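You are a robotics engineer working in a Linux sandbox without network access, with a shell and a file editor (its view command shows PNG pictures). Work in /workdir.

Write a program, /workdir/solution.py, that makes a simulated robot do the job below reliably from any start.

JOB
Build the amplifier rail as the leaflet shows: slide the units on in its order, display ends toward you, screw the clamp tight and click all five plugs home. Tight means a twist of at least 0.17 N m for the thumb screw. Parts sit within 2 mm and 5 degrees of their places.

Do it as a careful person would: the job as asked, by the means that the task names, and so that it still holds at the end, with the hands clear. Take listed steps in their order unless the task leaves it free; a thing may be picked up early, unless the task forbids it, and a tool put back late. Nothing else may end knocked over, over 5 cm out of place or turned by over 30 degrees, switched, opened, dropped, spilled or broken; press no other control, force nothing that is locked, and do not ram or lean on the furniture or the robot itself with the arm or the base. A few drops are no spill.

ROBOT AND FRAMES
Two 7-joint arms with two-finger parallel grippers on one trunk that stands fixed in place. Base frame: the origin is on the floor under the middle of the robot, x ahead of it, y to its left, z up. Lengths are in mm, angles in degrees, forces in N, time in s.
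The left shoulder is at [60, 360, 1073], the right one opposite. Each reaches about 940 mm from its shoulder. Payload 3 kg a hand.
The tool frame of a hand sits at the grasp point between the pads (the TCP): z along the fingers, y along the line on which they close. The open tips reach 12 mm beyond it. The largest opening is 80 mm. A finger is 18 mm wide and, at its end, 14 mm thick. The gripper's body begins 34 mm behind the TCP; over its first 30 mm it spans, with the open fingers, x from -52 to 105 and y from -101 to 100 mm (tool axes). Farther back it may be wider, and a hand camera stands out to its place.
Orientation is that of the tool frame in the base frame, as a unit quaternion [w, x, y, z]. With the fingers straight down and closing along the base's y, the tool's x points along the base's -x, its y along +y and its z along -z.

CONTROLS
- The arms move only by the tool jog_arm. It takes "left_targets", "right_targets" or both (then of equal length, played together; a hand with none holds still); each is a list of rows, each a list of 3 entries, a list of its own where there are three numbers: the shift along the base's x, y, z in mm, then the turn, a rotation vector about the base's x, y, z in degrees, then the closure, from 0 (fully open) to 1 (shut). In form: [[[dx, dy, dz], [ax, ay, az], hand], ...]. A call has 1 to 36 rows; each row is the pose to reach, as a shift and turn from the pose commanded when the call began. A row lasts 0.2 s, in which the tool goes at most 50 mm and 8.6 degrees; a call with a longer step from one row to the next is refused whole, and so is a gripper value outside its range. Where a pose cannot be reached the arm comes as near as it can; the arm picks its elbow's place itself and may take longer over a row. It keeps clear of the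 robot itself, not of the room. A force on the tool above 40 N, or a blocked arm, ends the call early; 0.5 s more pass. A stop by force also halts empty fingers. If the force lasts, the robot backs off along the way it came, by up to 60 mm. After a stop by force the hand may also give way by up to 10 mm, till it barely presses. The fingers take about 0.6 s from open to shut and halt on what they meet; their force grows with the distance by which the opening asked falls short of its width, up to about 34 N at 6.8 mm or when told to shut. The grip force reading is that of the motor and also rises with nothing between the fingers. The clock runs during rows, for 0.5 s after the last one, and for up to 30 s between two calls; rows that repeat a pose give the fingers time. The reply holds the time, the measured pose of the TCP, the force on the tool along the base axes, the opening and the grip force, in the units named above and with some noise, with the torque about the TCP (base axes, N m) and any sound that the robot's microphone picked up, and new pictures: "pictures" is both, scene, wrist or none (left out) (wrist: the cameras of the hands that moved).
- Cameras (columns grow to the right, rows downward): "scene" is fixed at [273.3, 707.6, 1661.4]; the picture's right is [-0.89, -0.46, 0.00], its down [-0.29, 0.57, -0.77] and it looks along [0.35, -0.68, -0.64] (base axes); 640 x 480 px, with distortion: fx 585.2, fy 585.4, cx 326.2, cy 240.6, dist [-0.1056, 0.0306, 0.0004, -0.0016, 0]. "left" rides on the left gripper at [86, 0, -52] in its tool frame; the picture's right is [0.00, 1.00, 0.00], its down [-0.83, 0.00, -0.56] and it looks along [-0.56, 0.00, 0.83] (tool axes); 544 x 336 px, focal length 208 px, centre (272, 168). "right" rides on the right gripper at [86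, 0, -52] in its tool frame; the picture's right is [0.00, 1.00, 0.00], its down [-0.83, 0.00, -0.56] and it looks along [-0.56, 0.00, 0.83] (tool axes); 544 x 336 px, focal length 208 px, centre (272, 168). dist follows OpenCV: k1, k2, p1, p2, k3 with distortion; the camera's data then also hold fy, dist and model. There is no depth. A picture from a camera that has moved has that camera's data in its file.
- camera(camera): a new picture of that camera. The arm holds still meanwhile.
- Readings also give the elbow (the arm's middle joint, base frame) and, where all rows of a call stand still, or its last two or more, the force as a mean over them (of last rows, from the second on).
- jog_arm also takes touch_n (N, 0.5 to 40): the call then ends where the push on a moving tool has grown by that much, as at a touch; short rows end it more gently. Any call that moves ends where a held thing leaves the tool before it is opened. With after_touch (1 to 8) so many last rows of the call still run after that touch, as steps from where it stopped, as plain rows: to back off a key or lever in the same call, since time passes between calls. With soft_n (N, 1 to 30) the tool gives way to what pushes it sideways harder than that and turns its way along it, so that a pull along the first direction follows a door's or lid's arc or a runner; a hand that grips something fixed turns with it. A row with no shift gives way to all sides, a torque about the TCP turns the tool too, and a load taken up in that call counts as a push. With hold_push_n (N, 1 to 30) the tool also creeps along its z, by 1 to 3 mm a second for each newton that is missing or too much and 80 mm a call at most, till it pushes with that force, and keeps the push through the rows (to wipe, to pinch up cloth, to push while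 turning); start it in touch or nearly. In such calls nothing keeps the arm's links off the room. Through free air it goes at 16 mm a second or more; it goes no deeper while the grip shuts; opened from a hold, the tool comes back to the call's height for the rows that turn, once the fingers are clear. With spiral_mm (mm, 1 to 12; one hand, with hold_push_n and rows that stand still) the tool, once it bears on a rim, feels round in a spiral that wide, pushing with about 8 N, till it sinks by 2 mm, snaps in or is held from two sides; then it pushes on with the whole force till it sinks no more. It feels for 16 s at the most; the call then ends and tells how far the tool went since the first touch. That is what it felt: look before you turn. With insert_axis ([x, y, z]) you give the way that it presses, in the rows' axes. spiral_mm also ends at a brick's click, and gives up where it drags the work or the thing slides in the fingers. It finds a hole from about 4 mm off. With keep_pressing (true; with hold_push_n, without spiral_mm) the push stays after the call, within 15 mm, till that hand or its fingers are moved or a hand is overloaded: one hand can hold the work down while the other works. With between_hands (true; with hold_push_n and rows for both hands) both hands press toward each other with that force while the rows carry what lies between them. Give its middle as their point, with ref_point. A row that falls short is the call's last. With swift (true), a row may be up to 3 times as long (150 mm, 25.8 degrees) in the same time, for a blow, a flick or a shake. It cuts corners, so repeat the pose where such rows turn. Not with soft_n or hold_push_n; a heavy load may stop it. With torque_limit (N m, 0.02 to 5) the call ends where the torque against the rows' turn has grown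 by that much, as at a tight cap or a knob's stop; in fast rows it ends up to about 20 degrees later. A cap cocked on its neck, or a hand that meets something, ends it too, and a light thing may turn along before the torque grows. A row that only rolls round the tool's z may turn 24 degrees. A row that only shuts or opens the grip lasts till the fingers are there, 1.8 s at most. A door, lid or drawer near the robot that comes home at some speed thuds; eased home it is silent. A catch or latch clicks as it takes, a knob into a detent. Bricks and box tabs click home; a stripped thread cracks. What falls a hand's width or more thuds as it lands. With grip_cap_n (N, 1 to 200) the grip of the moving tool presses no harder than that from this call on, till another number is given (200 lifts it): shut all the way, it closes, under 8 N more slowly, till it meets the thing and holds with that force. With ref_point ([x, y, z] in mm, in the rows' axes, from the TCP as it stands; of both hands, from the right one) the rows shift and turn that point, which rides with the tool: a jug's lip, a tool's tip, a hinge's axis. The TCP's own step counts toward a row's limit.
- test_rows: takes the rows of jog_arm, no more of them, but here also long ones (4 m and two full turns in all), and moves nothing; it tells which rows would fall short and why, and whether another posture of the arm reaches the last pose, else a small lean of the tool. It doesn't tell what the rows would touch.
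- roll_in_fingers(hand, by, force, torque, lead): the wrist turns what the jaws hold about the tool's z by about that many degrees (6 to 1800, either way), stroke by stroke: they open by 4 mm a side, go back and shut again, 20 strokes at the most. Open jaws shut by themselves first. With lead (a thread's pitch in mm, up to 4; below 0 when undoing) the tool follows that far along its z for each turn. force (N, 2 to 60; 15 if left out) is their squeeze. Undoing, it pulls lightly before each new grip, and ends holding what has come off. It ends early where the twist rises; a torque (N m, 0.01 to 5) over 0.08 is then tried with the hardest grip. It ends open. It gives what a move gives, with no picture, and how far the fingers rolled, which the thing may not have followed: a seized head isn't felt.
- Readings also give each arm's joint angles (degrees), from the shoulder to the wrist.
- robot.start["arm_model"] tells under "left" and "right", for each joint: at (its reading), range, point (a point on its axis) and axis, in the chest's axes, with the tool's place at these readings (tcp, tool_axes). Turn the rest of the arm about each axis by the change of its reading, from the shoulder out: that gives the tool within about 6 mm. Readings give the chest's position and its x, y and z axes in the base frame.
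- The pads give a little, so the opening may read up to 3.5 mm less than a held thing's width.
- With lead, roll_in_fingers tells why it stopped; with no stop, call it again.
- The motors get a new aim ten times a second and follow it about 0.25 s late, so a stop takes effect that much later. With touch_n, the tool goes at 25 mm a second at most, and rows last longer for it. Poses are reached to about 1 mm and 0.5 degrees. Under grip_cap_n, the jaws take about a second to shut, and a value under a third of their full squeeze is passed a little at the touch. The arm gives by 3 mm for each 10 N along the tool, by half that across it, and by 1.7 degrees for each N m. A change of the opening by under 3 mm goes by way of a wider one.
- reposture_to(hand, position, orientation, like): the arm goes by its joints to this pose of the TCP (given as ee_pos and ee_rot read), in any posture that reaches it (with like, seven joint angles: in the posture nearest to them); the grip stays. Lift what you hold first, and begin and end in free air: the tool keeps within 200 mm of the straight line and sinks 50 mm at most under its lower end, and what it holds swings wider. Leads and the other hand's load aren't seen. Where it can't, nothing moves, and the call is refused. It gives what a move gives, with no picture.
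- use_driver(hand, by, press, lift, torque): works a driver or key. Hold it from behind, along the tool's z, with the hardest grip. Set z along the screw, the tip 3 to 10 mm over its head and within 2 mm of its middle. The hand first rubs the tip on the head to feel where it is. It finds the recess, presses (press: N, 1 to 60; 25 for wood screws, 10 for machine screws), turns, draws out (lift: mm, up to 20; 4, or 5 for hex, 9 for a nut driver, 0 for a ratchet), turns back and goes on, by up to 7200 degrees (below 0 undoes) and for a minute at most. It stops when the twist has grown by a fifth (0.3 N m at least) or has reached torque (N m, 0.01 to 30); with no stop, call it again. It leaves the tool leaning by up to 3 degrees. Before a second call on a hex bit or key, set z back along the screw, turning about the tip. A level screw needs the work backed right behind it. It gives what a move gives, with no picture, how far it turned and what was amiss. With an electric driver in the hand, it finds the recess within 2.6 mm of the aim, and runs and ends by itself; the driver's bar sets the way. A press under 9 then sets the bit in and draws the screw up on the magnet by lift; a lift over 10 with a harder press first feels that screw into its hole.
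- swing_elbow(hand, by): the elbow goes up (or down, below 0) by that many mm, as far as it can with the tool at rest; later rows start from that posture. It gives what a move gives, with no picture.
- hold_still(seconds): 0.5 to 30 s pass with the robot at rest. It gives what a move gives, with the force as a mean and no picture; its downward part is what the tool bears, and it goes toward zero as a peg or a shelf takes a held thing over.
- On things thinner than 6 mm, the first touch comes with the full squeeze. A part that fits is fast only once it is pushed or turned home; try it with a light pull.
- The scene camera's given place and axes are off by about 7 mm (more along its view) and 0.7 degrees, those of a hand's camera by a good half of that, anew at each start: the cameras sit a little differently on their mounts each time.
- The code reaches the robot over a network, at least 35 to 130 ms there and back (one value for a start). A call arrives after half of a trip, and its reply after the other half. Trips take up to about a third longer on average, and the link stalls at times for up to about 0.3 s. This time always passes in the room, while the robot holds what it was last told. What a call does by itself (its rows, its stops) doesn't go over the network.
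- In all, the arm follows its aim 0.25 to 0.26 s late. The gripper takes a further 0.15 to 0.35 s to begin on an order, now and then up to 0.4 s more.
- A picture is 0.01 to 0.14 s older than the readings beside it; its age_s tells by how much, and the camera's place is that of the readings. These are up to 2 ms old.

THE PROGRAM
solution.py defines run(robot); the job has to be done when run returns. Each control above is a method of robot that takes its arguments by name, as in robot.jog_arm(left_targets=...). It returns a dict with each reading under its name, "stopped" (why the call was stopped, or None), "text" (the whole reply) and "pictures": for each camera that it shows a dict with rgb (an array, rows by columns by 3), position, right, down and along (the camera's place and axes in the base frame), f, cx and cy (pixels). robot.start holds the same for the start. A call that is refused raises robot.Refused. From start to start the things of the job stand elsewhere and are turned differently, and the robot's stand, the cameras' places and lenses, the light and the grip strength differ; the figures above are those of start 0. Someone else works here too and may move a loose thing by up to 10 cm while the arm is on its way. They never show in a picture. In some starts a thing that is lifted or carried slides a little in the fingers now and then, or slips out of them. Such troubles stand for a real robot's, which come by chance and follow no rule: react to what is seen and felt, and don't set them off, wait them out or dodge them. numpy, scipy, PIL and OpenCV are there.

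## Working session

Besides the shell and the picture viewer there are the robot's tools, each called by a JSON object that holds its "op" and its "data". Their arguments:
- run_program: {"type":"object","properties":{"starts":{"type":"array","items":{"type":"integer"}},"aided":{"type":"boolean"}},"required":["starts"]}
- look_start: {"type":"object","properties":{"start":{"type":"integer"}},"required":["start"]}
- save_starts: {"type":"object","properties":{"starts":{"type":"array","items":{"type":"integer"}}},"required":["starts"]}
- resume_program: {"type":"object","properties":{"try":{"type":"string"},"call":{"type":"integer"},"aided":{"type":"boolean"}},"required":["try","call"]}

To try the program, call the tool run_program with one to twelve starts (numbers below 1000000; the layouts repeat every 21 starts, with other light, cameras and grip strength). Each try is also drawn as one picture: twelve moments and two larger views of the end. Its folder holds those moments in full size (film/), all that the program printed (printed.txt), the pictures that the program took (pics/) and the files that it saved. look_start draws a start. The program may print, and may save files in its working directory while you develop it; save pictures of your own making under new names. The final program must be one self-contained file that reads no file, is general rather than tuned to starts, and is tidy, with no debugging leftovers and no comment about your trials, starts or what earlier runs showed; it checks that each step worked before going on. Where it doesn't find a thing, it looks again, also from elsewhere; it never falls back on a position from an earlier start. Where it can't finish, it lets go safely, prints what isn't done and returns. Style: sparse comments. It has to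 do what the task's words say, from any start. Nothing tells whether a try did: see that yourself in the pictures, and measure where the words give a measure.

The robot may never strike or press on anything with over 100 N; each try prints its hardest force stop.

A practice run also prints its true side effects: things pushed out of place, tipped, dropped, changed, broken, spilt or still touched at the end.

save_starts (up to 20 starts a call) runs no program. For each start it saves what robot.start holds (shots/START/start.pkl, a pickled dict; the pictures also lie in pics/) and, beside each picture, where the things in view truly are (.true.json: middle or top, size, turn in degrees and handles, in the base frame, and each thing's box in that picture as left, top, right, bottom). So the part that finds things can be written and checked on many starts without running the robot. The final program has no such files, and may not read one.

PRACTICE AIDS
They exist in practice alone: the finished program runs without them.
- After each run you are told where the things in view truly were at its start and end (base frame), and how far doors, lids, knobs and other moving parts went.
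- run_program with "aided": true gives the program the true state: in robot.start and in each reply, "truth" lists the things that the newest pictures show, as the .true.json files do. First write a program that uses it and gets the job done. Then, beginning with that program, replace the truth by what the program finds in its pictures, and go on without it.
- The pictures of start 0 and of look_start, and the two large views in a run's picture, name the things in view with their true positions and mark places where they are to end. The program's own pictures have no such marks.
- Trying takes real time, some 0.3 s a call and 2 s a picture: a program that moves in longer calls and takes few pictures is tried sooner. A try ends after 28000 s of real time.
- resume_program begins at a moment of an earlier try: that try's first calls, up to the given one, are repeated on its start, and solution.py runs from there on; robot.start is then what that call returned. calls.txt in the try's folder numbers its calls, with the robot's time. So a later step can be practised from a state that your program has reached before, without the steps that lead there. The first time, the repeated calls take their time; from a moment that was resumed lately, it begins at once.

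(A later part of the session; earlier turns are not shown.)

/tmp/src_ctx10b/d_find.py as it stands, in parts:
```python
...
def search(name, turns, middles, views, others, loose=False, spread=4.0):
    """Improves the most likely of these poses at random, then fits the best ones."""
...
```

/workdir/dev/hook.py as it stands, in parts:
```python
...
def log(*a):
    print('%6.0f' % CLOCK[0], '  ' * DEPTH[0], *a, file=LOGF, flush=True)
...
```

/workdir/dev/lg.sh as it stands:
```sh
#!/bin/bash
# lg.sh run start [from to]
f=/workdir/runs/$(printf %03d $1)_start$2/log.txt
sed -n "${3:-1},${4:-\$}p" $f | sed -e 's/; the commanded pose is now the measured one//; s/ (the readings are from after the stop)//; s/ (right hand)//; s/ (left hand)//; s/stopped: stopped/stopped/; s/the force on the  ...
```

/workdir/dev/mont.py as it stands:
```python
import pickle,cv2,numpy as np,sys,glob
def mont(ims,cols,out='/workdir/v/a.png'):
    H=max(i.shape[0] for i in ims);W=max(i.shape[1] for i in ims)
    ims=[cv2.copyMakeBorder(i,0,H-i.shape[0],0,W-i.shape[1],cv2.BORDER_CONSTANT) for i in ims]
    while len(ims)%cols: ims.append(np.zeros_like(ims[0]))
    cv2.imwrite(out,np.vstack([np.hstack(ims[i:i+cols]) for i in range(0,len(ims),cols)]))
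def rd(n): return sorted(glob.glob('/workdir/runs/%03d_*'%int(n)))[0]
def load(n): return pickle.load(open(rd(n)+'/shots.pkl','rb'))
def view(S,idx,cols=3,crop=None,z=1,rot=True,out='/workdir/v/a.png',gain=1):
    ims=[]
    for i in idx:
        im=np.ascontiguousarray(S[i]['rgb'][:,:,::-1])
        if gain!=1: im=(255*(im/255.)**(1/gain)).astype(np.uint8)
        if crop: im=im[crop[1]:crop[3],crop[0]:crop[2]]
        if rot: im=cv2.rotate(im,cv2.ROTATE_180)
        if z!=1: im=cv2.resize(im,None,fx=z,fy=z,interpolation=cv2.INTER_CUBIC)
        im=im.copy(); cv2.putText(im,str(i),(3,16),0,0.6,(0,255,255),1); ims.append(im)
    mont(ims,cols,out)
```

```bash
cd /workdir; cat src/i_job.py; cat dev/hook.py; cat dev/rj.py
```

```text
# ---------------------------------------------------------------- the job

class Job(Handler):
    def __init__(self, robot):
        super().__init__(robot)
        self.started = None

    def offset(self, place, pose):
        return self.rail.pose.local(pose.p) - place.home

    def height(self, place):
        return self.offset(place, self.right.load_pose())[2]

    def align(self, views):
        """Fits the rail anew, with all that is on it, as the hand sees it from here."""
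        held = [self.right.load] if self.right.load else []
        rail = Thing("rail", self.rail.shape, self.rail.pose, slack([1, 1, 0.01], [0.01, 0.01, 0.15]))
        fit([rail], views, self.beside(self.rail) + held, (3, 2, 1.5, 1.5))
        if rail.support > 0.2:
            self.rail.pose = rail.pose
            self.mounted = self.assembly(PLACES[:len(self.mounted)])

    def seen_in(self, place, views):
        """The place's part, fitted where the pictures show it best along its way in."""
        shape, give = SHAPES[place.name], slack(0.5 + 3 * place.out, 1.5, self.rail.pose.R)
        poses = [self.seat(place, out) for out in np.arange(0, place.length + 0.5)]
        turns, middles = np.array([pose.R for pose in poses]), np.array([pose(shape.middle) for pose in poses])
        scores = looks(shape).score(turns, middles, views, 1)
        parts = [Thing(place.name, shape, poses[i], give) for i in (round(place.released), 0, scores.argmax())]
        for part in parts:
            fit([part], views, self.fittings + self.mounted, (3, 2, 1.5, 1.5))
            rate(part, views)
        return max(parts, key=lambda part: part.quality + 0.1 * (part is parts[1] and not place.released))

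    def confirm(self, place, out=0.0):
        """Looks whether the part that was just let go is in its place, or at most that far out; tells how far."""
        for again in (False, True):
            views = self.views_of(self.seat(place)(SHAPES[place.name].middle)) if again else [self.look(self.right)]
            self.align(views)
            part = self.seen_in(place, views)
            offset = self.offset(place, part.pose)
            left = np.clip(offset @ place.out, -1.5, out)
            if part.quality > 0.6 and np.linalg.norm(offset - left * place.out) < 2:
                return max(left, 0.0)
        raise Trouble(f"the {place} is not in its place", part)

    def take(self, place):
        """Gets the part into the right hand, over its place or where it already is on its way in."""
        arm, part, self.started = self.right, self.started, None
        if part in self.loose:
            grip, yaw = self.ways_in(place)[0]
            grip = Grip(Pose(R=turn(Z, yaw)) * grip.pose, grip.width)
            self.hover(arm, part, grip, MARGINS[-1])
            self.grasp(arm, part, grip)
            return 0, False
        yaw = self.fetch(place)
        mouth, onward = self.way_in(place, yaw, arm.hold)
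        self.travel(arm, mouth, 22, onward)
        self.check_ready(place, yaw)
        return yaw, True

    def check_ready(self, place, yaw):
        """Looks at the held part and the rail, and whether the part can go in as it is held; gives the picture."""
        arm = self.right
        view = self.check_hold(arm)
        self.align([view])
        near = any(np.less(arm.hold.pose.apart(grip.pose), (7, 12)).all() for grip in mounting_grips(place.name))
        if not near or not arm.hold.fits(arm, self.seat(place, place.released, yaw), self.around(), -1.5):
            raise Trouble(f"the {place.name} has slid in the fingers")
        return view

    # units and clamp

    def set_on(self, place, yaw):
        arm = self.right
        for aside in (0, 0, 0.8, -0.8):
            mouth = self.seat(place, place.length, yaw).moved(aside * self.rail.pose.R[:, 1])
            arm.settle(mouth.moved(9 * Z) * arm.hold.pose)
            arm.move(arm.aim.moved(-13 * Z), mm=1, touch_n=3.5)
            if self.height(place) < 1.5:
                return arm.go(arm.aim.moved(0.3 * Z))
            arm.go(arm.aim.moved(8 * Z), mm=3)
            self.check_ready(place, yaw)
        raise Trouble(f"the {place.name} does not go onto the rail")

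    def slide(self, place):
        arm, along = self.right, self.rail.pose.R[:, 0]
        for lift in (0, 0.7, -0.5, 0.3):
            left = self.offset(place, arm.load_pose())[0]
            if left < 7 or not arm.move(arm.aim.moved((6 - left) * along), mm=4, touch_n=10):
                arm.move(arm.aim.moved(-12 * along), mm=0.5, touch_n=8)
            left = self.offset(place, arm.load_pose())[0]
            if not arm.holding() or self.height(place) > 3.5:
                raise Trouble(f"the {place.name} does not run on the rail")
            if left < 3.5:
                return
            arm.move(arm.aim.moved(5 * along), mm=1, touch_n=10)
            arm.move(arm.aim.moved(-5 * Z), mm=0.7, touch_n=4)
            arm.go(arm.aim.moved(lift * Z))
        arm.move(arm.aim.moved((place.length - left - 5) * along), mm=4, touch_n=12)
        raise Trouble(f"the {place.name} sticks on the rail")

    def slide_on(self, place):
        yaw, in_the_air = self.take(place)
        if in_the_air:
            self.set_on(place, yaw)
        self.slide(place)
        self.let_go(self.right)
        self.confirm(place)

    # screw and plugs

    def over_hole(self, place, yaw):
        """Holds the part just over its hole, as both are seen in one picture; a plug comes down wide of the last."""
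        arm, (high, wide) = self.right, (5, 0) if place.name == "screw" else (13, -1.5)
        arm.settle(self.seat(place, place.length + high, yaw) * arm.hold.pose)
        view = self.check_ready(place, yaw)
        base = next(thing for thing in self.mounted if thing.name == place.base)
        seen = Thing(base.name, base.shape, base.pose, slack([0.4, 0.7, 0.1], [0.1, 0.1, 0.4], base.pose.R))
        fit([seen], [view], self.beside(base) + [arm.load], (2, 1.5, 1.5))
        for height, aside in ((high, wide), (3, wide), (3, 0)):
            mouth = self.seat(place, place.length + height, yaw)
            arm.settle(Pose([*seen.pose([aside, place.home[1], 0])[:2], mouth.p[2]], mouth.R) * arm.hold.pose)

    def lower_to(self, place, height, mm, force):
        self.right.move(self.right.aim.moved((height - self.height(place)) * Z), mm=mm, touch_n=force)

    def feel_in(self, force):
        self.right.move(self.right.aim, rest=2, hold_push_n=force, spiral_mm=3.5, insert_axis=[0, 0, -1])

    def resists(self):
        """Tells whether the held part stays put under a light pull."""
        arm, start = self.right, self.right.pose
        fast = arm.move(arm.aim.moved(4 * Z), mm=0.4, rest=1, touch_n=4) and arm.pose.p[2] < start.p[2] + 1.5
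        arm.move(arm.aim.moved(-10 * Z), mm=0.7, touch_n=15)
        arm.go(arm.pose, rest=1)
        return bool(fast)

    def plug_in(self, place):
        arm, (yaw, in_the_air) = self.right, self.take(place)
        for attempt in range(3):
            arm.clicked = False
            if in_the_air or attempt:
                self.over_hole(place, yaw)
                self.lower_to(place, 3, 0.7, 5)
            if self.height(place) > place.length - (3 if attempt else 1.2):
                self.feel_in(18)
            if not arm.clicked and self.height(place) < place.length - 1.2:
                self.lower_to(place, -9, 0.7, 23)
            arm.go(arm.pose, rest=1)
            home = self.height(place) < 4 and (arm.clicked or self.resists())
            if home or arm.move(arm.aim.moved((place.length + 4 - self.height(place)) * Z), mm=0.7, touch_n=6):
                if not home:
                    self.lower_to(place, -9, 0.7, 23)
                    arm.go(arm.pose, rest=1)
                self.let_go(arm)
                self.confirm(place)
                return
        raise Trouble(f"the {place} does not click home")

    def stand_screw(self, place):
        arm, (yaw, _) = self.right, self.take(place)
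        for attempt in range(3):
            self.over_hole(place, yaw)
            if attempt:
                self.feel_in(6)
            self.lower_to(place, 3, 1, 3)
            if self.height(place) < place.length - 8:
                self.let_go(arm)
                return
            arm.go(arm.aim.moved(8 * Z), mm=2, touch_n=8)
        raise Trouble("the screw does not go into the clamp")

    def screw_tight(self, place):
        arm, started, self.started = self.right, self.started, None
        if started in self.loose:
            self.loose.remove(started)
        else:
            self.stand_screw(place)

        def head(out, yaw=45):
            return Pose(self.seat(place, out + 56).p, pointing(arm.neutral(self.rail.middle) + yaw))

        def come_over(out):
            if max(arm.aim.apart(head(out + 35))) > 15:
                self.started = Thing("screw", SHAPES["screw"], self.seat(place, out))
                self.loose.append(self.started)
                self.travel(arm, head(out + 35), onward=[head(0), head(0, 55), head(0, -130)], opening=40)
                self.loose.remove(self.started)
                self.started = None

        come_over(place.released)
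        left, slips = self.confirm(place, 12), 0
        for _ in range(9):
            come_over(left)
            arm.settle(head(left + 18))
            arm.go(arm.true(head(left)), mm=3, touch_n=5)
            tight = arm.roll(min(360 * left + 200, 1500), 0.28 if slips < 2 else 0.22, 1.0 if left > 0.5 else 0.01)
            arm.go(arm.aim.moved(35 * Z), head(left + 35), rest=1)
            slips, left = slips + (left < 0.5), self.confirm(place, 12)
            if tight and left < 2.7:
                return
        raise Trouble("the screw does not get tight", Thing("screw", SHAPES["screw"], self.seat(place, left)))

    # the whole

    def recover(self, trouble):
        """Empties the hands and finds out where the part in question is now."""
        lost, place = [trouble.part] if trouble.part else [], self.todo[0]
        for arm in (self.left, self.right):
            start = arm.aim
            if arm.holding():
                if not arm.move(start.moved(25 * Z), mm=2, touch_n=6) and arm.holding():
                    self.put_away(arm)
                    continue
                arm.move(start, mm=2, touch_n=6)
            if arm.load:
                lost.append(self.let_go(arm))
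        for part in lost:
            views = self.locate(part)
            if part.name == place.name and gap(part, self.lane, 40) < 40:
                inside = self.seen_in(place, views)
                rivals = [other for other in self.loose if other.name == part.name and gap(other, inside) < 0]
                needed = max([0.75] + [other.quality - 0.15 for other in rivals])
                if (rivals or part.name in self.missing()) and inside.quality > needed:
                    self.loose = [other for other in self.loose if other not in rivals] + [inside]
                    self.started = inside
            if part.name in self.missing():
                self.look_for(part.name)
            for other in self.loose:
                other.trusted |= other.name == part.name and np.linalg.norm(other.middle - part.middle) < 3

    def insist(self, step, tries):
        trouble = None
        for attempt in range(tries):
            try:
                if trouble and self.fittings[2:]:
                    self.recover(trouble)
                    if attempt % 4 == 0:
                        self.look_all_over(15)
                return step(attempt)
            except Trouble as error:
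                print("Trying again:", error)
                trouble = error
        raise trouble

    def mount(self, place):
        if place.name in SLIDERS:
            self.slide_on(place)
        elif place.name == "screw":
            self.screw_tight(place)
        else:
            self.plug_in(place)

    def build(self):
        self.insist(lambda attempt: self.survey(15 * attempt), 3)
        while self.todo:
            place = self.todo[0]
            self.insist(lambda _: self.mount(place), 12)
            self.mounted += self.assembly([self.todo.pop(0)])

    def leave(self):
        for arm in (self.left, self.right):
            with contextlib.suppress(Trouble):
                if arm.holding():
                    self.recover(Trouble(""))
            with contextlib.suppress(Trouble):
                if arm.load:
                    self.let_go(arm)
                self.travel(arm, arm.home)


def run(robot):
    job = Job(robot)
    try:
        job.build()
    except Exception as trouble:
        print("Gave up:", trouble)
    job.leave()
    print("Not done: " + ", ".join(map(str, job.todo)) if job.todo else "The rail is built.")


# ======== development hooks (not part of the final program)
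import pickle, time, sys, traceback
np.set_printoptions(suppress=True, linewidth=170, precision=2)
TAG = ['']; COUNT = [0]; CLOCK = [0]; JOB = []; T0 = time.time(); LOGF = open('log.txt', 'w'); DEPTH = [0]
def log(*a):
    print('%6.0f' % CLOCK[0], '  ' * DEPTH[0], *a, file=LOGF, flush=True)
def loc(p):
    return JOB[0].rail.pose.local(p).round(1) if JOB and JOB[0].rail else np.round(p, 1)
def desc(t):
    if isinstance(t, Thing): return '%s@%s yaw%.0f tilt%.0f q%.2f/%.2f' % (t.name, loc(t.middle), heading(t.pose.R[:, 0 if abs(t.pose.R[2, 0]) < .9 else 2]), angle(t.pose.R[:, 2], Z), t.score, t.support)
    if isinstance(t, Arm): return t.side
    if isinstance(t, Grip): return 'grip%s z%s w%.0f%s' % (t.pose.p.round(1), t.pose.R[:, 2].round(2), t.width, ' rough' * t.rough)
    if isinstance(t, Pose): return 'pose%s' % loc(t.p)
    if isinstance(t, View): return 'view'
    if isinstance(t, (list, tuple)): return '[' + ', '.join(desc(x) for x in t[:3]) + ']'
    return str(t)
def _look(self):
    shot = self.robot.camera(camera=self.side); picture = shot["pictures"][self.side]
    self.pose = camera_pose(picture) * self.lens.inv()
    p = {k: picture[k] for k in ('position', 'right', 'down', 'along', 'f', 'cx', 'cy')}
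    j = JOB[0]; dump = lambda ts: [(t.name, t.pose.p, t.pose.R) for t in ts]
    p.update(png=cv2.imencode('.png', picture['rgb'])[1], name=TAG[0], hand=self.side, tcp=self.pose.p, R=self.pose.R, truth=shot.get('truth'), opening=self.opening, mount=self.mount.copy(), elbow=self.elbow, joints=self.joints,
             fittings=dump(j.fittings), mounted=dump(j.mounted), loose=dump(j.loose), load=dump([self.load.at(self.load_pose())] if self.load else []))
    with open('shots.pk', 'ab') as f: pickle.dump(p, f)
    if TAG[0] not in ('survey', 'find_rail'): log('pic', COUNT[0])
    COUNT[0] += 1
    return View(picture, self.mount, self.pose, self.opening)
Arm.look = _look
_take = Arm.take
def take(self, reply):
    out = _take(self, reply); CLOCK[0] = reply.get('clock', 0)
    extra = [l for l in reply['text'].split('\n') if l.startswith(('stopped', 'heard', 'fingers', 'went', 'felt')) or not l.startswith(('left_', 'right_', 'chest', 'clock', 'truth', 'hardest', 'stops so')) and 'joints allow' not in l]
    if JOB and extra: log('>', self.side[0], loc(self.pose.p), 'load', loc(self.load_pose().p) if self.load else '', 'F', self.force, 'w', self.opening, 'elbow', loc(self.elbow)[0], '|', ' '.join(extra)[:260])
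    return out
Arm.take = take
def trace(cls, name, after=None):
    f = getattr(cls, name)
    def g(self, *a, **k):
        old, t0 = TAG[0], time.process_time(); TAG[0] = name
        log(name, *[desc(x) for x in a if not (name == 'plan_shift' and isinstance(x, list))]); DEPTH[0] += 1
        try:
            r = f(self, *a, **k)
            if r is not None or after: log('=', desc(r), after(self, *a) if after else '', '%.0fs' % (time.process_time() - t0))
            return r
        except Trouble as e:
            log('!!', e); raise
        finally:
            TAG[0] = old; DEPTH[0] -= 1
    setattr(cls, name, g)
stock = lambda s, *a: '\n' + '\n'.join('           ' + desc(t) for t in s.things[:3] + s.loose) + ' missing %s mounts %s %s' % (s.missing(), s.right.mount, s.left.mount)
for n in ('slide_on', 'screw_tight', 'plug_in', 'set_on', 'slide', 'hover', 'stand_screw', 'recover', 'plan_shift', 'put_down', 'put_away', 'look_for', 'feel_in', 'resists', 'seen_in', 'survey', 'views_of', 'blockers', 'confirm'): trace(Job, n)
trace(Job, 'take_stock', stock); trace(Arm, 'reposture', lambda s, *a: 'elbow %s %s' % (loc(s.elbow), s.joints.round()))
trace(Job, 'grasp', lambda s, arm, *a: 'w %.1f F %s' % (arm.opening, arm.force))
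trace(Job, 'check_hold', lambda s, arm: '%s %s w %.1f' % (desc(arm.load), desc(arm.hold), arm.opening))
trace(Job, 'align', lambda s, *a: '%s %.2f' % (s.rail.pose.p, heading(s.rail.pose.R[:, 0])))
trace(Job, 'over_hole', lambda s, *a: 'load %s' % loc(s.right.load_pose().p))
_rate = rate
def rate(thing, views):
    q = _rate(thing, views)
    if TAG[0] == 'hover': log('seen', desc(thing))
    return q
_init = Job.__init__
def init(self, robot):
    _init(self, robot); JOB[:] = [self]
Job.__init__ = init
_run = run
def run(robot):
    try: _run(robot)
    except Exception: print(traceback.format_exc()[-500:]); log(traceback.format_exc())
    print('sim %.0f s, real %.0f s, cpu %.0f s, %d pics' % (CLOCK[0], time.time() - T0, time.process_time(), COUNT[0]))
_move = Arm.move
def move(self, *poses, **k):
    q = self.joints; far = poses[-1].apart(self.aim)
    if far[0] > 60 or far[1] > 20:
        for p in self.steps(poses): q = self.follow(q, p)
    r = _move(self, *poses, **k)
    if (far[0] > 60 or far[1] > 20) and not r and np.linalg.norm(self.chain(q)[1][3] - self.elbow) > 20: log('ELBOW', self.side, 'predicted', self.chain(q)[1][3].round(), 'is', self.elbow, q.round(), self.joints.round())
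    return r
Arm.move = move
_build = Job.build
def build(self):
    try: _build(self)
    except Exception as e:
        if not isinstance(e, Trouble): print(traceback.format_exc()[-600:])
        raise
Job.build = build
from pv import *
from cal import Fake
def restore(S,i,n):
    s=S[i]; j=Job(Fake(n)); mk=lambda k:[Thing(a,SHAPES[a],Pose(p,R)) for a,p,R in s[k]]
    j.fittings,j.mounted,j.loose=mk('fittings'),mk('mounted'),mk('loose'); j.rail=j.fittings[0]
    j.room=[Thing("bench", BENCH, j.rail.pose), Thing("walls", WALLS, j.rail.pose)]; j.todo=PLACES[len(j.mounted):]
    return j
def view(j,s):
    arm=j.left if s['hand']=='left' else j.right; arm.mount[:]=s['mount']; arm.look=lambda: mkv(s,arm.mount); return j.look(arm)
def d(j,t): return '%s@%s yaw%.0f tilt%.1f q%.2f/%.2f'%(t.name,j.rail.pose.local(t.pose.p).round(1),heading(t.pose.R[:,0]),angle(t.pose.R[:,2],Z),t.score,t.support)
```

```bash
cd /workdir/dev; W=200 ./lg.sh 36 3030 | grep -n -E "put_down|check_hold|= view|pic |!!|plan_shift" | sed -n 1,140p | tail -90
```

```text
234: 504 = view teal amplifier@[145. -0. 56.7] yaw-90 tilt1 q0.85/0.69 grip[4.8 0. 27.4] z[0. 0. -1.] w72 w 71.2 1s
241: 525 pic 44
248: 534 pic 45
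253: 553 pic 46
254: 553 = view end unit@[144. -0.5 54.6] yaw-90 tilt0 q0.57/0.64 grip[6.5 0.2 27.1] z[-0. -0. -1.] w72 w 71.5 1s
261: 573 pic 47
268: 584 pic 48
273: 603 pic 49
274: 603 = view clamp@[145.1 -0.3 47.3] yaw90 tilt0 q0.84/0.62 grip[-5.2 -0.2 15.9] z[0.01 0. -1.] w50 w 49.3 0s
281: 622 pic 50
288: 622 plan_shift screw@[-91.2 -160.3 8.8] yaw33 tilt79 q0.59/0.50 3
291: 628 pic 51
296: 637 put_down right pose[54.7 -123.3 3.1]
297: 643 pic 52
298: 643 = view screw@[43.6 -151.6 34.7] yaw160 tilt76 q0.59/0.56 grip[-6.2 0. 51.] z[0.97 0. -0.23] w24 w 22.3 1s
303: 666 pic 53
308: 683 pic 54
309: 683 = view screw@[93.7 0.1 84.6] yaw-90 tilt1 q0.00/0.49 grip[-2.8 -0.4 54.1] z[0.57 0. -0.82] w23 w 22.5 1s
312: 687 pic 55
313: 687 = view screw@[94.5 -0.8 68.7] yaw-90 tilt1 q0.00/0.42 grip[-2.8 -0.3 54.3] z[0.56 0. -0.83] w23 w 22.5 1s
318: 709 pic 56
325: 789 pic 57
332: 874 pic 58
339: 879 pic 59
344: 893 pic 60
345: 893 = view white plug@[66.8 23.2 85.] yaw90 tilt1 q0.00/0.58 grip[5.3 -0.2 23.6] z[0.02 -0. -1.] w18 w 17.3 1s
348: 895 pic 61
349: 895 = view white plug@[65.8 22.9 76.] yaw90 tilt2 q0.00/0.63 grip[5.3 -0.1 23.4] z[-0.01 -0. -1.] w18 w 17.3 0s
355: 916 pic 62
362: 920 pic 63
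364: 920 !! the white plug is not where it was
365: 920 !! the white plug is not where it was
368: 928 pic 64
369: 932 pic 65
370: 936 pic 66
383: 936 plan_shift white plug@[-155.3 -0.8 32.5] yaw60 tilt91 q0.59/0.65 3
386: 954 pic 67
391: 964 put_down left pose[-139.1 -10. 26.]
392: 970 pic 68
393: 970 = view white plug@[-137.8 -12.4 65.4] yaw-80 tilt15 q0.59/0.72 grip[-10.7 0.5 22.3] z[0.51 0. -0.86] w18 w 16.9 1s
396: 988 pic 69
398: 988 !! the white plug is not where it was
399: 988 !! the white plug is not where it was
402: 996 pic 70
403: 1000 pic 71
404: 1006 pic 72
417: 1006 plan_shift white plug@[-118.7 -5.5 32.8] yaw-82 tilt88 q0.60/0.66 3
420: 1019 pic 73
425: 1029 put_down right pose[-71.8 -147.9 5.]
426: 1033 pic 74
427: 1033 = view white plug@[-62.9 -150.7 31.6] yaw-100 tilt91 q0.60/0.39 grip[-11.2 0.5 17.1] z[1. 0. -0.03] w18 w 17.1 0s
429: 1041 plan_shift white plug@[-58.9 -149.4 5.] yaw-100 tilt90 q0.00/0.00 3
432: 1052 pic 75
437: 1060 put_down left pose[-139.3 -9.3 26.]
438: 1065 pic 76
439: 1065 = view white plug@[-136.4 -8.8 67.8] yaw-80 tilt14 q0.00/0.70 grip[-10.7 0.5 22.5] z[0.51 0. -0.86] w18 w 17.3 1s
444: 1086 pic 77
446: 1086 !! the white plug is not where it was
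447: 1086 !! the white plug is not where it was
450: 1094 pic 78
451: 1098 pic 79
452: 1104 pic 80
465: 1104 plan_shift white plug@[-120.3 -5.7 31.] yaw-79 tilt90 q0.58/0.58 3
468: 1120 pic 81
473: 1130 put_down right pose[-139.2 -9.2 26.]
474: 1137 pic 82
475: 1137 = view white plug@[-137.7 -9.7 66.6] yaw60 tilt15 q0.58/0.84 grip[-8.8 0. 22.2] z[0.51 -0. -0.86] w18 w 17.4 0s
478: 1149 pic 83
480: 1149 !! the white plug is not where it was
481: 1149 !! the white plug is not where it was
484: 1157 pic 84
485: 1160 pic 85
486: 1164 pic 86
498: 1179 pic 87
499: 1181 pic 88
500: 1187 pic 89
501: 1189 pic 90
504: 1193 pic 91
505: 1196 pic 92
506: 1199 pic 93
507: 1205 pic 94
508: 1208 pic 95
509: 1212 pic 96
510: 1217 pic 97
511: 1219 pic 98
512: 1221 pic 99
524: 1221 plan_shift white plug@[-159.5 0. 33.1] yaw54 tilt97 q0.64/0.65 3
527: 1227 pic 100
532: 1236 put_down left pose[-139.2 -9.2 26.]
533: 1242 pic 101
```

```bash
cd /workdir; cat src/c_fit.py; cat dev/pv.py; cat src/f_plan.py
```

```text
# ---------------------------------------------------------------- fitting shapes to pictures

def sample(image, uv):
    flat = uv.reshape(-1, 2).astype(np.float32)
    count = len(flat)
    flat = np.resize(flat, (max(1, -(-count // 1000)), 1000, 2))
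    out = cv2.remap(image, flat, None, cv2.INTER_LINEAR, borderMode=cv2.BORDER_REPLICATE)
    return out.reshape(-1, *image.shape[2:])[:count].reshape(uv.shape[:-1] + image.shape[2:])


def hidden(points, eye, things):
    """Tells which points have one of the things between them and the eye."""
    out = np.zeros(len(points), bool)
    for thing in things:
        p, e = thing.pose.local(points), thing.pose.local(eye)
        d = (e - p)[:, None] + 1e-9
        t0, t1 = (thing.shape.lo + 0.12 - p[:, None]) / d, (thing.shape.hi - 0.12 - p[:, None]) / d
        enter, leave = np.minimum(t0, t1).max(2), np.maximum(t0, t1).min(2)
        out |= ((enter < leave) & (leave > 0) & (enter < 1)).any(1)
    return out


def camera_pose(picture):
    axes = np.array([picture["right"], picture["down"], picture["along"]]).T
    return Pose(picture["position"], Rotation.from_matrix(axes).as_matrix())


class View:
    """A hand camera's picture. The mount is that camera's shared correction."""

    def __init__(self, picture, mount, tool, opening):
        self.given = camera_pose(picture)
        self.mount, self.f, self.tool = mount, picture["f"], tool
        self.centre = np.array([picture["cx"], picture["cy"]]) - 0.5
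        self.rgb = picture["rgb"].astype(np.float32)
        self.size = np.array(self.rgb.shape[1::-1])
        self.smooth = cv2.GaussianBlur(self.rgb, (0, 0), 0.6)
        self.fingers = fingers(tool, opening)
        self.paints, self.on_bench, self.edges = np.zeros((len(COLOURS), *self.rgb.shape[:2]), np.uint8), True, {}
        self.free = np.pad(~self.covered(self.fingers, 4)[1:-1, 1:-1], 1)

    @property
    def camera(self):
        return self.given * Pose(self.mount[:3], turn(self.mount[3:], 1))

    def project(self, points):
        q = self.camera.local(points)
        return q[..., :2] / np.maximum(q[..., 2:], 1) * self.f + self.centre

    def inside(self, uv, margin=3):
        return ((uv > margin) & (uv < self.size - 1 - margin)).all(-1)

    def shows(self, points, things=()):
        uv = self.project(points)
        u, v = np.clip(uv + 0.5, 0, self.size - 1).astype(int).T
        return self.free[v, u] & ~hidden(points, self.camera.p, things)

    def ground(self):
        """Where each pixel's ray meets the height of the bench."""
        camera, uv = self.camera, np.dstack(np.meshgrid(*map(np.arange, self.size)))
        ray = np.dstack([(uv - self.centre) / self.f, np.ones(uv.shape[:2])]) @ camera.R.T
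        return camera.p + ray * (TABLE - camera.p[2]) / np.minimum(ray[..., 2:], -0.02)

    def covered(self, things, border):
        mask = np.zeros(self.rgb.shape[:2], np.uint8)
        for thing in things:
            for corners in thing.pose(thing.shape.corners).reshape(-1, 8, 3):
                points = np.linspace(corners[:, None], corners[None], 20).reshape(-1, 3)
                uv = self.project(points[self.camera.local(points)[:, 2] > 5])
                if len(uv):
                    cv2.fillConvexPoly(mask, cv2.convexHull(np.round(uv).astype(np.int32)), 1)
        return cv2.dilate(mask, None, iterations=border) > 0


def edge_points(thing, view, others):
    """The thing's edge points that the view shows: in space, in the picture, and their normals there."""
    eye = view.camera.p
    points, tangents = thing.shape.outline(thing.pose.local(eye))
    points, tangents = thing.pose(points), tangents @ thing.pose.R.T
    uv = view.project(points)
    keep = view.inside(uv, 4)
    keep[keep] = ~hidden(points[keep], eye, [thing] + [o for o in others if o is not thing] + view.fingers)
    points, uv = points[keep], uv[keep]
    step = view.project(points + 0.1 * tangents[keep]) - uv + 1e-9
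    scale = np.linalg.norm(step, axis=1) * np.linalg.norm(points - eye, axis=1) / (0.1 * view.f)
    keep = scale > 0.2
    return points[keep], uv[keep], unit(step[keep]) @ [[0, 1], [-1, 0]]


def find_edges(view, uv, normal, reach):
    """Offsets along the normals to the picture's nearest clear edges, and their clearness."""
    steps = np.arange(-reach - 1.5, reach + 1.6, 0.5)
    line = uv[:, None] + steps[:, None] * normal[:, None]
    side = (normal @ [[0, 1], [-1, 0]])[:, None]
    profile = sum(sample(view.smooth, line + k * side) for k in (-1, 0, 1)) / 3
    slope = np.linalg.norm(profile[:, 2:] - profile[:, :-2], axis=2)
    before, here, after = slope[:, :-2], slope[:, 1:-1], slope[:, 2:]
    strength = here / (here + 2 + 0.025 * profile.mean((1, 2))[:, None])
    merit = strength * ((here >= before) & (here > after)) * np.exp(-0.5 * (steps[2:-2] / reach) ** 2)
    pick = np.arange(len(uv)), merit.argmax(1)
    bend = np.minimum(before[pick] - 2 * here[pick] + after[pick], -1e-6)
    offset = steps[2:-2][pick[1]] + 0.25 * np.clip((before[pick] - after[pick]) / bend, -1, 1)
    return offset, np.clip(1.6 * strength[pick] - 0.45, 0, 1) * (merit[pick] > 0)


def fit(things, views, others=(), reaches=(4, 3, 2, 2, 1.5, 1.5), mounts=()):
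    """Moves the things, as far as their slack lets them, and the mounts till the edges agree."""
    size = 6 * (len(things) + len(mounts))
    gone = np.zeros(size)
    gone[6 * len(things):] = np.ravel(mounts)
    prior = np.zeros((size, size))
    for i, slack in enumerate([t.slack for t in things] + [MOUNT_SLACK] * len(mounts)):
        prior[6 * i:6 * i + 6, 6 * i:6 * i + 6] = slack
    others = list(others) + list(things)
    for reach in reaches:
        rows, offsets, weights = [], [], []
        for i, thing in enumerate(things):
            agree = seen = 0
            for view in views:
                points, uv, normal = edge_points(thing, view, others)
                if len(points) < 5:
                    continue
                offset, weight = find_edges(view, uv, normal, reach)
                camera = view.camera
                q = camera.local(points)
                by_q = np.c_[normal, -(normal * q[:, :2]).sum(1) / q[:, 2]] * view.f / q[:, 2:]
                by_p = by_q @ camera.R.T
                row = np.zeros((len(q), size))
                row[:, 6 * i:6 * i + 6] = np.c_[by_p, np.radians(np.cross(points - thing.pose.p, by_p))]
                for j, mount in enumerate(mounts, len(things)):
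                    if mount is view.mount:
                        row[:, 6 * j:6 * j + 6] = -np.c_[by_q, np.radians(np.cross(q, by_q))]
                rows.append(row), offsets.append(offset), weights.append(weight)
                agree += (weight * np.exp(-(offset / 0.8) ** 2)).sum()
                seen += len(q)
            thing.support, thing.seen = agree / (seen + 5), seen
        if not rows:
            return
        J, offset, weight = np.vstack(rows), np.concatenate(offsets), np.concatenate(weights)
        step = np.zeros(size)
        for _ in range(5):
            w = weight / (1 + ((offset - J @ step) / (0.4 * reach)) ** 2) ** 2
            step = np.linalg.solve(J.T @ (J * w[:, None]) + prior, J.T @ (w * offset) - prior @ gone)
        gone += step
        for i, thing in enumerate(things):
            s = step[6 * i:6 * i + 6]
            thing.pose = Pose(thing.pose.p + s[:3], turn(s[3:], 1) @ thing.pose.R)
        for j, mount in enumerate(mounts, len(things)):
            mount += step[6 * j:6 * j + 6]
"""pv.py run start idx... [-z zoom] : pictures of a run with what the program believed"""
from dv import *
def things(s): return [Thing(n,SHAPES[n],Pose(p,R)) for k in ('fittings','mounted','loose','load') for n,p,R in s[k]]
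def render(s,over=True,z=1,box=None,gain=1.3,T=None):
    v=mkv(s,s['mount']); T=things(s) if T is None else T; x0,y0,x1,y1=box or (0,0,544,336)
    im=(255*(v.rgb[y0:y1,x0:x1,::-1]/255)**(1/gain)).astype(np.uint8); im=cv2.resize(im,None,fx=z,fy=z,interpolation=cv2.INTER_CUBIC)
    for t in T if over else ():
        for p in edge_points(t,v,T)[1]: cv2.circle(im,tuple(np.round(((p-[x0,y0]+.5)*z-.5)*16).astype(int)),7,(255,0,255),-1,cv2.LINE_AA,4)
    return cv2.rotate(im,cv2.ROTATE_180)
if __name__=='__main__':
    import argparse; a=argparse.ArgumentParser(); a.add_argument('n',type=int,nargs='+'); a.add_argument('-z',type=float,default=1); a.add_argument('-b',type=int,nargs=4); a.add_argument('-c',type=int,default=2); a.add_argument('-r',action='store_true'); a=a.parse_args()
    S=shots(*a.n[:2]); ims=[]
    for i in a.n[2:]:
        im=render(S[i],not a.r,a.z,a.b).copy(); cv2.putText(im,str(i),(3,16),0,0.6,(0,255,255),1); ims.append(im)
    mont(ims,a.c)


# ---------------------------------------------------------------- room and grips

EXTRA_ROOM = {"leaflet": 8, "walls": 12}
MARGINS = (3, 1.5, 0.5)
LEANS = [0] + [side * lean for lean in (15, 22, 30, 35, 40, 45, 50, 55) for side in (-1, 1)]
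PAD = grid(np.linspace(-8, 8, 9), [0], np.linspace(-5.5, 11, 9))
HULL = np.vstack([FINGER_TIP.corners * [1, 0, 1], HAND.corners, CAMERA_PLACE(CAMERA.corners)])


def in_the_way(pieces, things, margin, caution=1.0):
    """The first of the things that leaves one of the pieces too little room."""
    middles = np.array([piece.middle for piece, _ in pieces])
    radii, rooms = np.array([(piece.shape.radius, room + margin) for piece, room in pieces]).T
    for thing in things:
        needs = rooms + caution * EXTRA_ROOM.get(thing.name, 0)
        for i in np.flatnonzero(thing.shape.depth(thing.pose.local(middles)) - radii < needs):
            if gap(pieces[i][0], thing, needs[i] + 1) < needs[i]:
                return thing
    return None


def fits(arm, tool, opening, things, margin):
    """Tells whether the hand can come down and stand there, with that margin to its sides."""
    heights = (0, 12, 25) if abs(tool.R[2, 1]) > 0.05 else (0,)
    stages = [(3, margin)] + [(mm, min(margin, 0.5)) for mm in heights]
    caution = np.clip(0.7 * margin, 0, 1)
    return arm.reaches(tool) and not any(
        in_the_way(arm.pieces(raised(tool, mm), opening), things, room, caution) for mm, room in stages)


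def headroom(R, pedestal=0.0):
    """How high over a level surface the tool has to stay when it is turned like this."""
    return (np.where(np.arange(len(HULL)) < 8, 1.3, 4.0 - pedestal) - HULL @ R[2]).max()


class Grip:
    """The tool's pose in a part's frame and the width between the pads. A rough grip may turn the part as it shuts."""

    def __init__(self, pose, width, rough=False):
        self.pose, self.width, self.rough = pose, width, rough

    def opening(self, margin):
        return min(80.0, self.width + 2 * max(margin, 1 + self.rough) + 3)

    def fits(self, arm, pose, things, margin):
        """Tells whether there is room for the open hand, and the pads shut on nothing else."""
        tool = pose * self.pose
        if not fits(arm, tool, self.opening(margin), things, margin):
            return False
        return not in_the_way([(finger, 0) for finger in fingers(tool, self.width - 1)], things, min(margin, 0.5), 0)


def blocks(part):
    """The blocks of a part that pads can pinch, with the axes to close along."""
    lo, hi = part.shape.lo[0], part.shape.hi[0]
    if part.name == "screw":
        boxes = [((-3, -12, 44), (3, 12, 58), [1]), ((-3, -6, 22), (3, 6, 42), [1])]
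    elif "plug" in part.name:
        boxes = [(lo, hi, [0, 1, 2]), (part.shape.lo[1], [*part.shape.hi[1, :2], hi[2]], [2])]
    else:
        boxes = [(lo, hi, [0, 1]), ((lo[0], -6, SLOT), (hi[0], 6, hi[2]), [2]),
                 (lo, (hi[0], -17.5, hi[2]), [2]), ((lo[0], 17.5, 0), hi, [2])]
    return [(np.array(lo), np.array(hi), axes) for lo, hi, axes in boxes]


def grips(part):
    """All ways to pinch the part where it lies, the safest first."""
    out, base = [], part.pose(part.shape.points)[:, 2].min()
    for lo, hi, axes in blocks(part):
        middle, half = part.pose((lo + hi) / 2), (hi - lo) / 2
        centre = part.shape.middle if part.name in SLIDERS else (lo + hi) / 2
        for axis in axes:
            closing = part.pose.R[:, axis]
            if abs(closing[2]) > 0.65:
                continue
            along = unit(np.cross(closing, Z))
            up = np.cross(along, closing)
            shifts = np.linspace(-1, 1, 9) * (np.abs(along @ part.pose.R) @ half + 7)
            for lean, side in itertools.product(LEANS, (1, -1)):
                down = turn(closing, lean) @ -up
                R = np.array([np.cross(side * closing, down), side * closing, down]).T
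                lowest = max(3.0, (base + headroom(R) - middle[2]) / up[2])
                spots = middle + grid(shifts, lowest + np.array([0, 3, 7, 12])) @ [along, up]
                pads = part.pose.local(spots[:, None] + PAD @ R.T)
                touch = ((pads > lo) & (pads < hi)).all(2)
                for spot, pad, on in zip(spots, pads, touch):
                    if on.sum() >= 12:
                        lever = np.linalg.norm(pad[on].mean(0) - centre)
                        cost = 25 / on.sum() + lever / 20 + (lean / 45) ** 2
                        out.append((cost, Grip(part.pose.inv() * Pose(spot, R), 2 * half[axis])))
    return [grip for _, grip in sorted(out, key=lambda pair: pair[0]) if clears(grip, part)]


def rough_grips(part):
    """Grips on the part's middle from any side, whichever way it is turned."""
    out, points = [], part.pose(part.shape.points) - part.middle
    low, high = points[:, 2].min(), points[:, 2].max()
    turns, back = turn(np.arange(0, 360, 5)[:, None] * Z, 1), part.pose.inv()
    for aside, rise, lean in itertools.product((0, 2.5, -2.5, 5, -5), (0, 4.5, 8), LEANS[:-2]):
        R = turn(Y, lean) @ DOWN
        height, pad = max(low + headroom(R), high - 20) + rise, PAD @ R.T
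        pad = pad[pad[:, 2] + height < high]
        for yaw in turns if len(pad) >= 14 and (lean == 0 or abs(aside) < 4) else ():
            tool = Pose(yaw @ [aside - pad[:, 0].mean(), 0, height], yaw @ R)
            x, y, z = tool.local(points).T
            width = 2 * np.abs(y[(np.abs(x) < 12) & (z < 14)]).max(initial=0)
            if 5 < width < 73 and z.min() > -30:
                cost = width / 12 + abs(aside) / 3 + (rise / 6) ** 2 + (lean / 35) ** 2
                out.append((cost, Grip(back * tool.moved(part.middle), width, True)))
    return [grip for _, grip in sorted(out, key=lambda pair: pair[0])]


def clears(grip, part):
    """Tells whether the part stays out of the hand's body and, where it is wider than the grip, of the fingers."""
    points = grip.pose.local(part.shape.points)
    between = (np.abs(points[:, 0]) < 11) & (points[:, 2] < 13)
    return points[:, 2].min() > -30 and np.abs(points[between, 1]).max(initial=0) < grip.width / 2 + 0.5


EFFORTS = [(3, grips), (1.5, grips), (1.5, rough_grips), (0.5, grips), (0.5, rough_grips), (0, rough_grips)]


def mounting_grips(name):
    """The grips with which a part can be put in its place."""
    if name == "screw":
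        ways = [([-3.4, 0, 51.7], lean) for lean in (-34, -28)]
    elif "plug" in name:
        ways = [([x, 0, 23.3 + abs(lean) / 7], lean) for lean in (0, -10, 10) for x in (-5, 5)]
    elif name == "clamp":
        ways = [([x, 0, 17], lean) for lean in (0, -10, 10) for x in (-5, 5)]
    else:
        ways = [([0 if name == "gateway" else 5, 0, 27], lean) for lean in (0, 10)]
    width = SHAPES[name].size[1]
    return [Grip(Pose(spot, turn(Y, lean) @ pointing(yaw)), width) for spot, lean in ways for yaw in (180, 0)]


def askew(name, R):
    """How far a part is turned out of the rest from which it gets mounted."""
    return angle(R[2], rests(name)[0][2])


class Place:
    """Where a part belongs in the rail's frame, and the straight way by which it gets there."""

    def __init__(self, name, x, base):
        self.name, self.base = name, base
        if name in SLIDERS:
            self.home, self.out, self.length = np.array([x, 0, SEAT]), X, SET_ON - x
        elif name == "screw":
            self.home, self.out, self.length = np.array([x, 0, 12.6]), Z, 22.4
        else:
            self.home, self.out, self.length = np.array([x, SOCKET, SEAT + 36 - TONGUE]), Z, TONGUE
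        self.yaws = range(0, 360, 30) if name == "screw" else (0, 180) if "plug" in name or name == "clamp" else (0,)
        self.released = 6.4 if name == "screw" else 0

    def pose(self, out=0.0, yaw=0.0):
        return Pose(self.home + out * self.out, turn(Z, yaw))

    def __str__(self):
        return f"{self.name} in the {self.base}" if self.base != "rail" else f"{self.name} on the rail"


SEAT, SET_ON, BOARD_TOP = FLANGE - SLOT, 146.0, 26.0
PLACES = ([Place(name, x, "rail") for name, x in SLIDERS.items()] + [Place("screw", BOSS, "clamp")]
          + [Place("white plug", x, name) for name, x in reversed(SLIDERS.items()) if "amplifier" in name]
          + [Place("green plug", SLIDERS["gateway"], "gateway")])
```

```bash
cd /workdir/dev; export OMP_NUM_THREADS=1 OPENBLAS_NUM_THREADS=1; cat > hc.py <<'EOF'
from rj import *
import sys,re,glob
def cases(run,start):
    L=open(glob.glob('/workdir/runs/%03d*/*%d*/log.txt'%(run,start))[0]).read().split('\n')
    out=[]
    for i,l in enumerate(L):
        if 'put_down' in l:
            for k in range(i+1,min(i+8,len(L))):
                m=re.search(r'pic (\d+)',L[k])
                if m: out.append((int(m.group(1)),L[k+1].strip())); break
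    return out
EOF
cat lg.sh; ls ../runs | tail -5; ls ../runs/036* | head; cat dv.py | head -40
```

```text
#!/bin/bash
# lg.sh run start [from to]
f=/workdir/runs/$(printf %03d $1)_start$2/log.txt
sed -n "${3:-1},${4:-\$}p" $f | sed -e 's/; the commanded pose is now the measured one//; s/ (the readings are from after the stop)//; s/ (right hand)//; s/ (left hand)//; s/stopped: stopped/stopped/; s/the force on the tool changed by as much as was asked.*/touch/; s/  */ /g; s/\[ /[/g; s/ \]/]/g' | grep -v "stops so far: [0-9]*$" | sed "s,hardest press.*stops so far: [0-9]*,," | grep -v '^ *[0-9]* align' | grep -v '^ *[0-9]* check_hold' | cut -c1-${W:-190}
036_start3036
036_start3037
036_start3039
036_start3041
036_start3042
../runs/036_start3025:
calls.txt
film
film.png
log.txt
pics
printed.txt
shots.pk
solution.py

import glob,pickle,sys,json
sys.path.insert(0,'/workdir')
from mont import mont,load,rd
import truthlib
for f in sorted(glob.glob('/workdir/src/[a-z]_*.py')): exec(compile(open(f).read(),f,'exec'))
RAIL,BOARD=SHAPES['rail'],SHAPES['board']
def mkview(s,mount):
    tool=Pose(s['tcp'],s['R']); w=s['hands'][s['hand']][2] if 'hands' in s else 80
    return View(s,mount,tool,w)
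def draw(view,things,others=(),z=4,pad=14,gain=1.3,box=None):
    U=[edge_points(t,view,list(others)+list(things)) for t in things]
    uv=np.vstack([u[1] for u in U])
    if not len(uv): return np.zeros((10,10,3),np.uint8)
    lo=np.maximum(uv.min(0)-pad,0).astype(int); hi=np.minimum(uv.max(0)+pad,view.size).astype(int)
    if box is not None: lo,hi=np.array(box[:2]),np.array(box[2:])
    im=(255*(view.rgb[lo[1]:hi[1],lo[0]:hi[0],::-1]/255)**(1/gain)).astype(np.uint8)
    im=cv2.resize(im,None,fx=z,fy=z,interpolation=cv2.INTER_CUBIC)
    for p in uv: cv2.circle(im,tuple(np.round(((p-lo+.5)*z-.5)*16).astype(int)),10,(255,0,255),-1,cv2.LINE_AA,4)
    return cv2.rotate(im,cv2.ROTATE_180)
def shapefit(make,par,items,fixed=(),reaches=(3,2,1.5,1.5,1,1),others=()):
    """items: list of (thing,views); alternate pose fit and parameter fit"""
    keys=[k for k in par if k not in fixed]
    for reach in reaches:
        sh=make(**par)
        for t,vs in items: t.shape=sh; fit([t],vs,others,reaches=(reach,))
        alt=[make(**{**par,k:par[k]+1e-4}) for k in keys]
        Js,Os,Ws=[],[],[]
        for n,(t,vs) in enumerate(items):
            for v in vs:
                P,uv,nr=edge_points(t,v,others)
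                if len(P)<5: continue
                e=t.pose.local(v.camera.p); base=sh.outline(e)[0]; L=t.pose.local(P)
                idx=np.linalg.norm(L[:,None]-base[None],axis=2).argmin(1)
                o,w=find_edges(v,uv,nr,reach); J=np.zeros((len(P),len(keys)+6*len(items)))
                for j,a in enumerate(alt):
                    b=a.outline(e)[0]
                    if len(b)==len(base): J[:,j]=((v.project(t.pose(b[idx]))-uv)*nr).sum(1)/1e-4
                for j in range(6):
                    d=np.zeros(6); d[j]=1e-3
                    J[:,len(keys)+6*n+j]=((v.project(Pose(t.pose.p+d[:3],turn(d[3:],1)@t.pose.R)(L))-uv)*nr).sum(1)/1e-3
```

```bash
cd /workdir/dev; export OMP_NUM_THREADS=1 OPENBLAS_NUM_THREADS=1; python pv.py 36 3030 68 76 82 101 -z 3 -b 190 130 354 290; cp ../v/a.png ../v/b.png; python pv.py 36 3030 68 76 82 101 -z 3 -b 190 130 354 290 -r; python - <<'EOF'
import cv2,numpy as np
a=cv2.imread('/workdir/v/a.png');b=cv2.imread('/workdir/v/b.png');cv2.imwrite('/workdir/v/a.png',np.hstack([a,b]))
EOF
```

```text
(no output)
```

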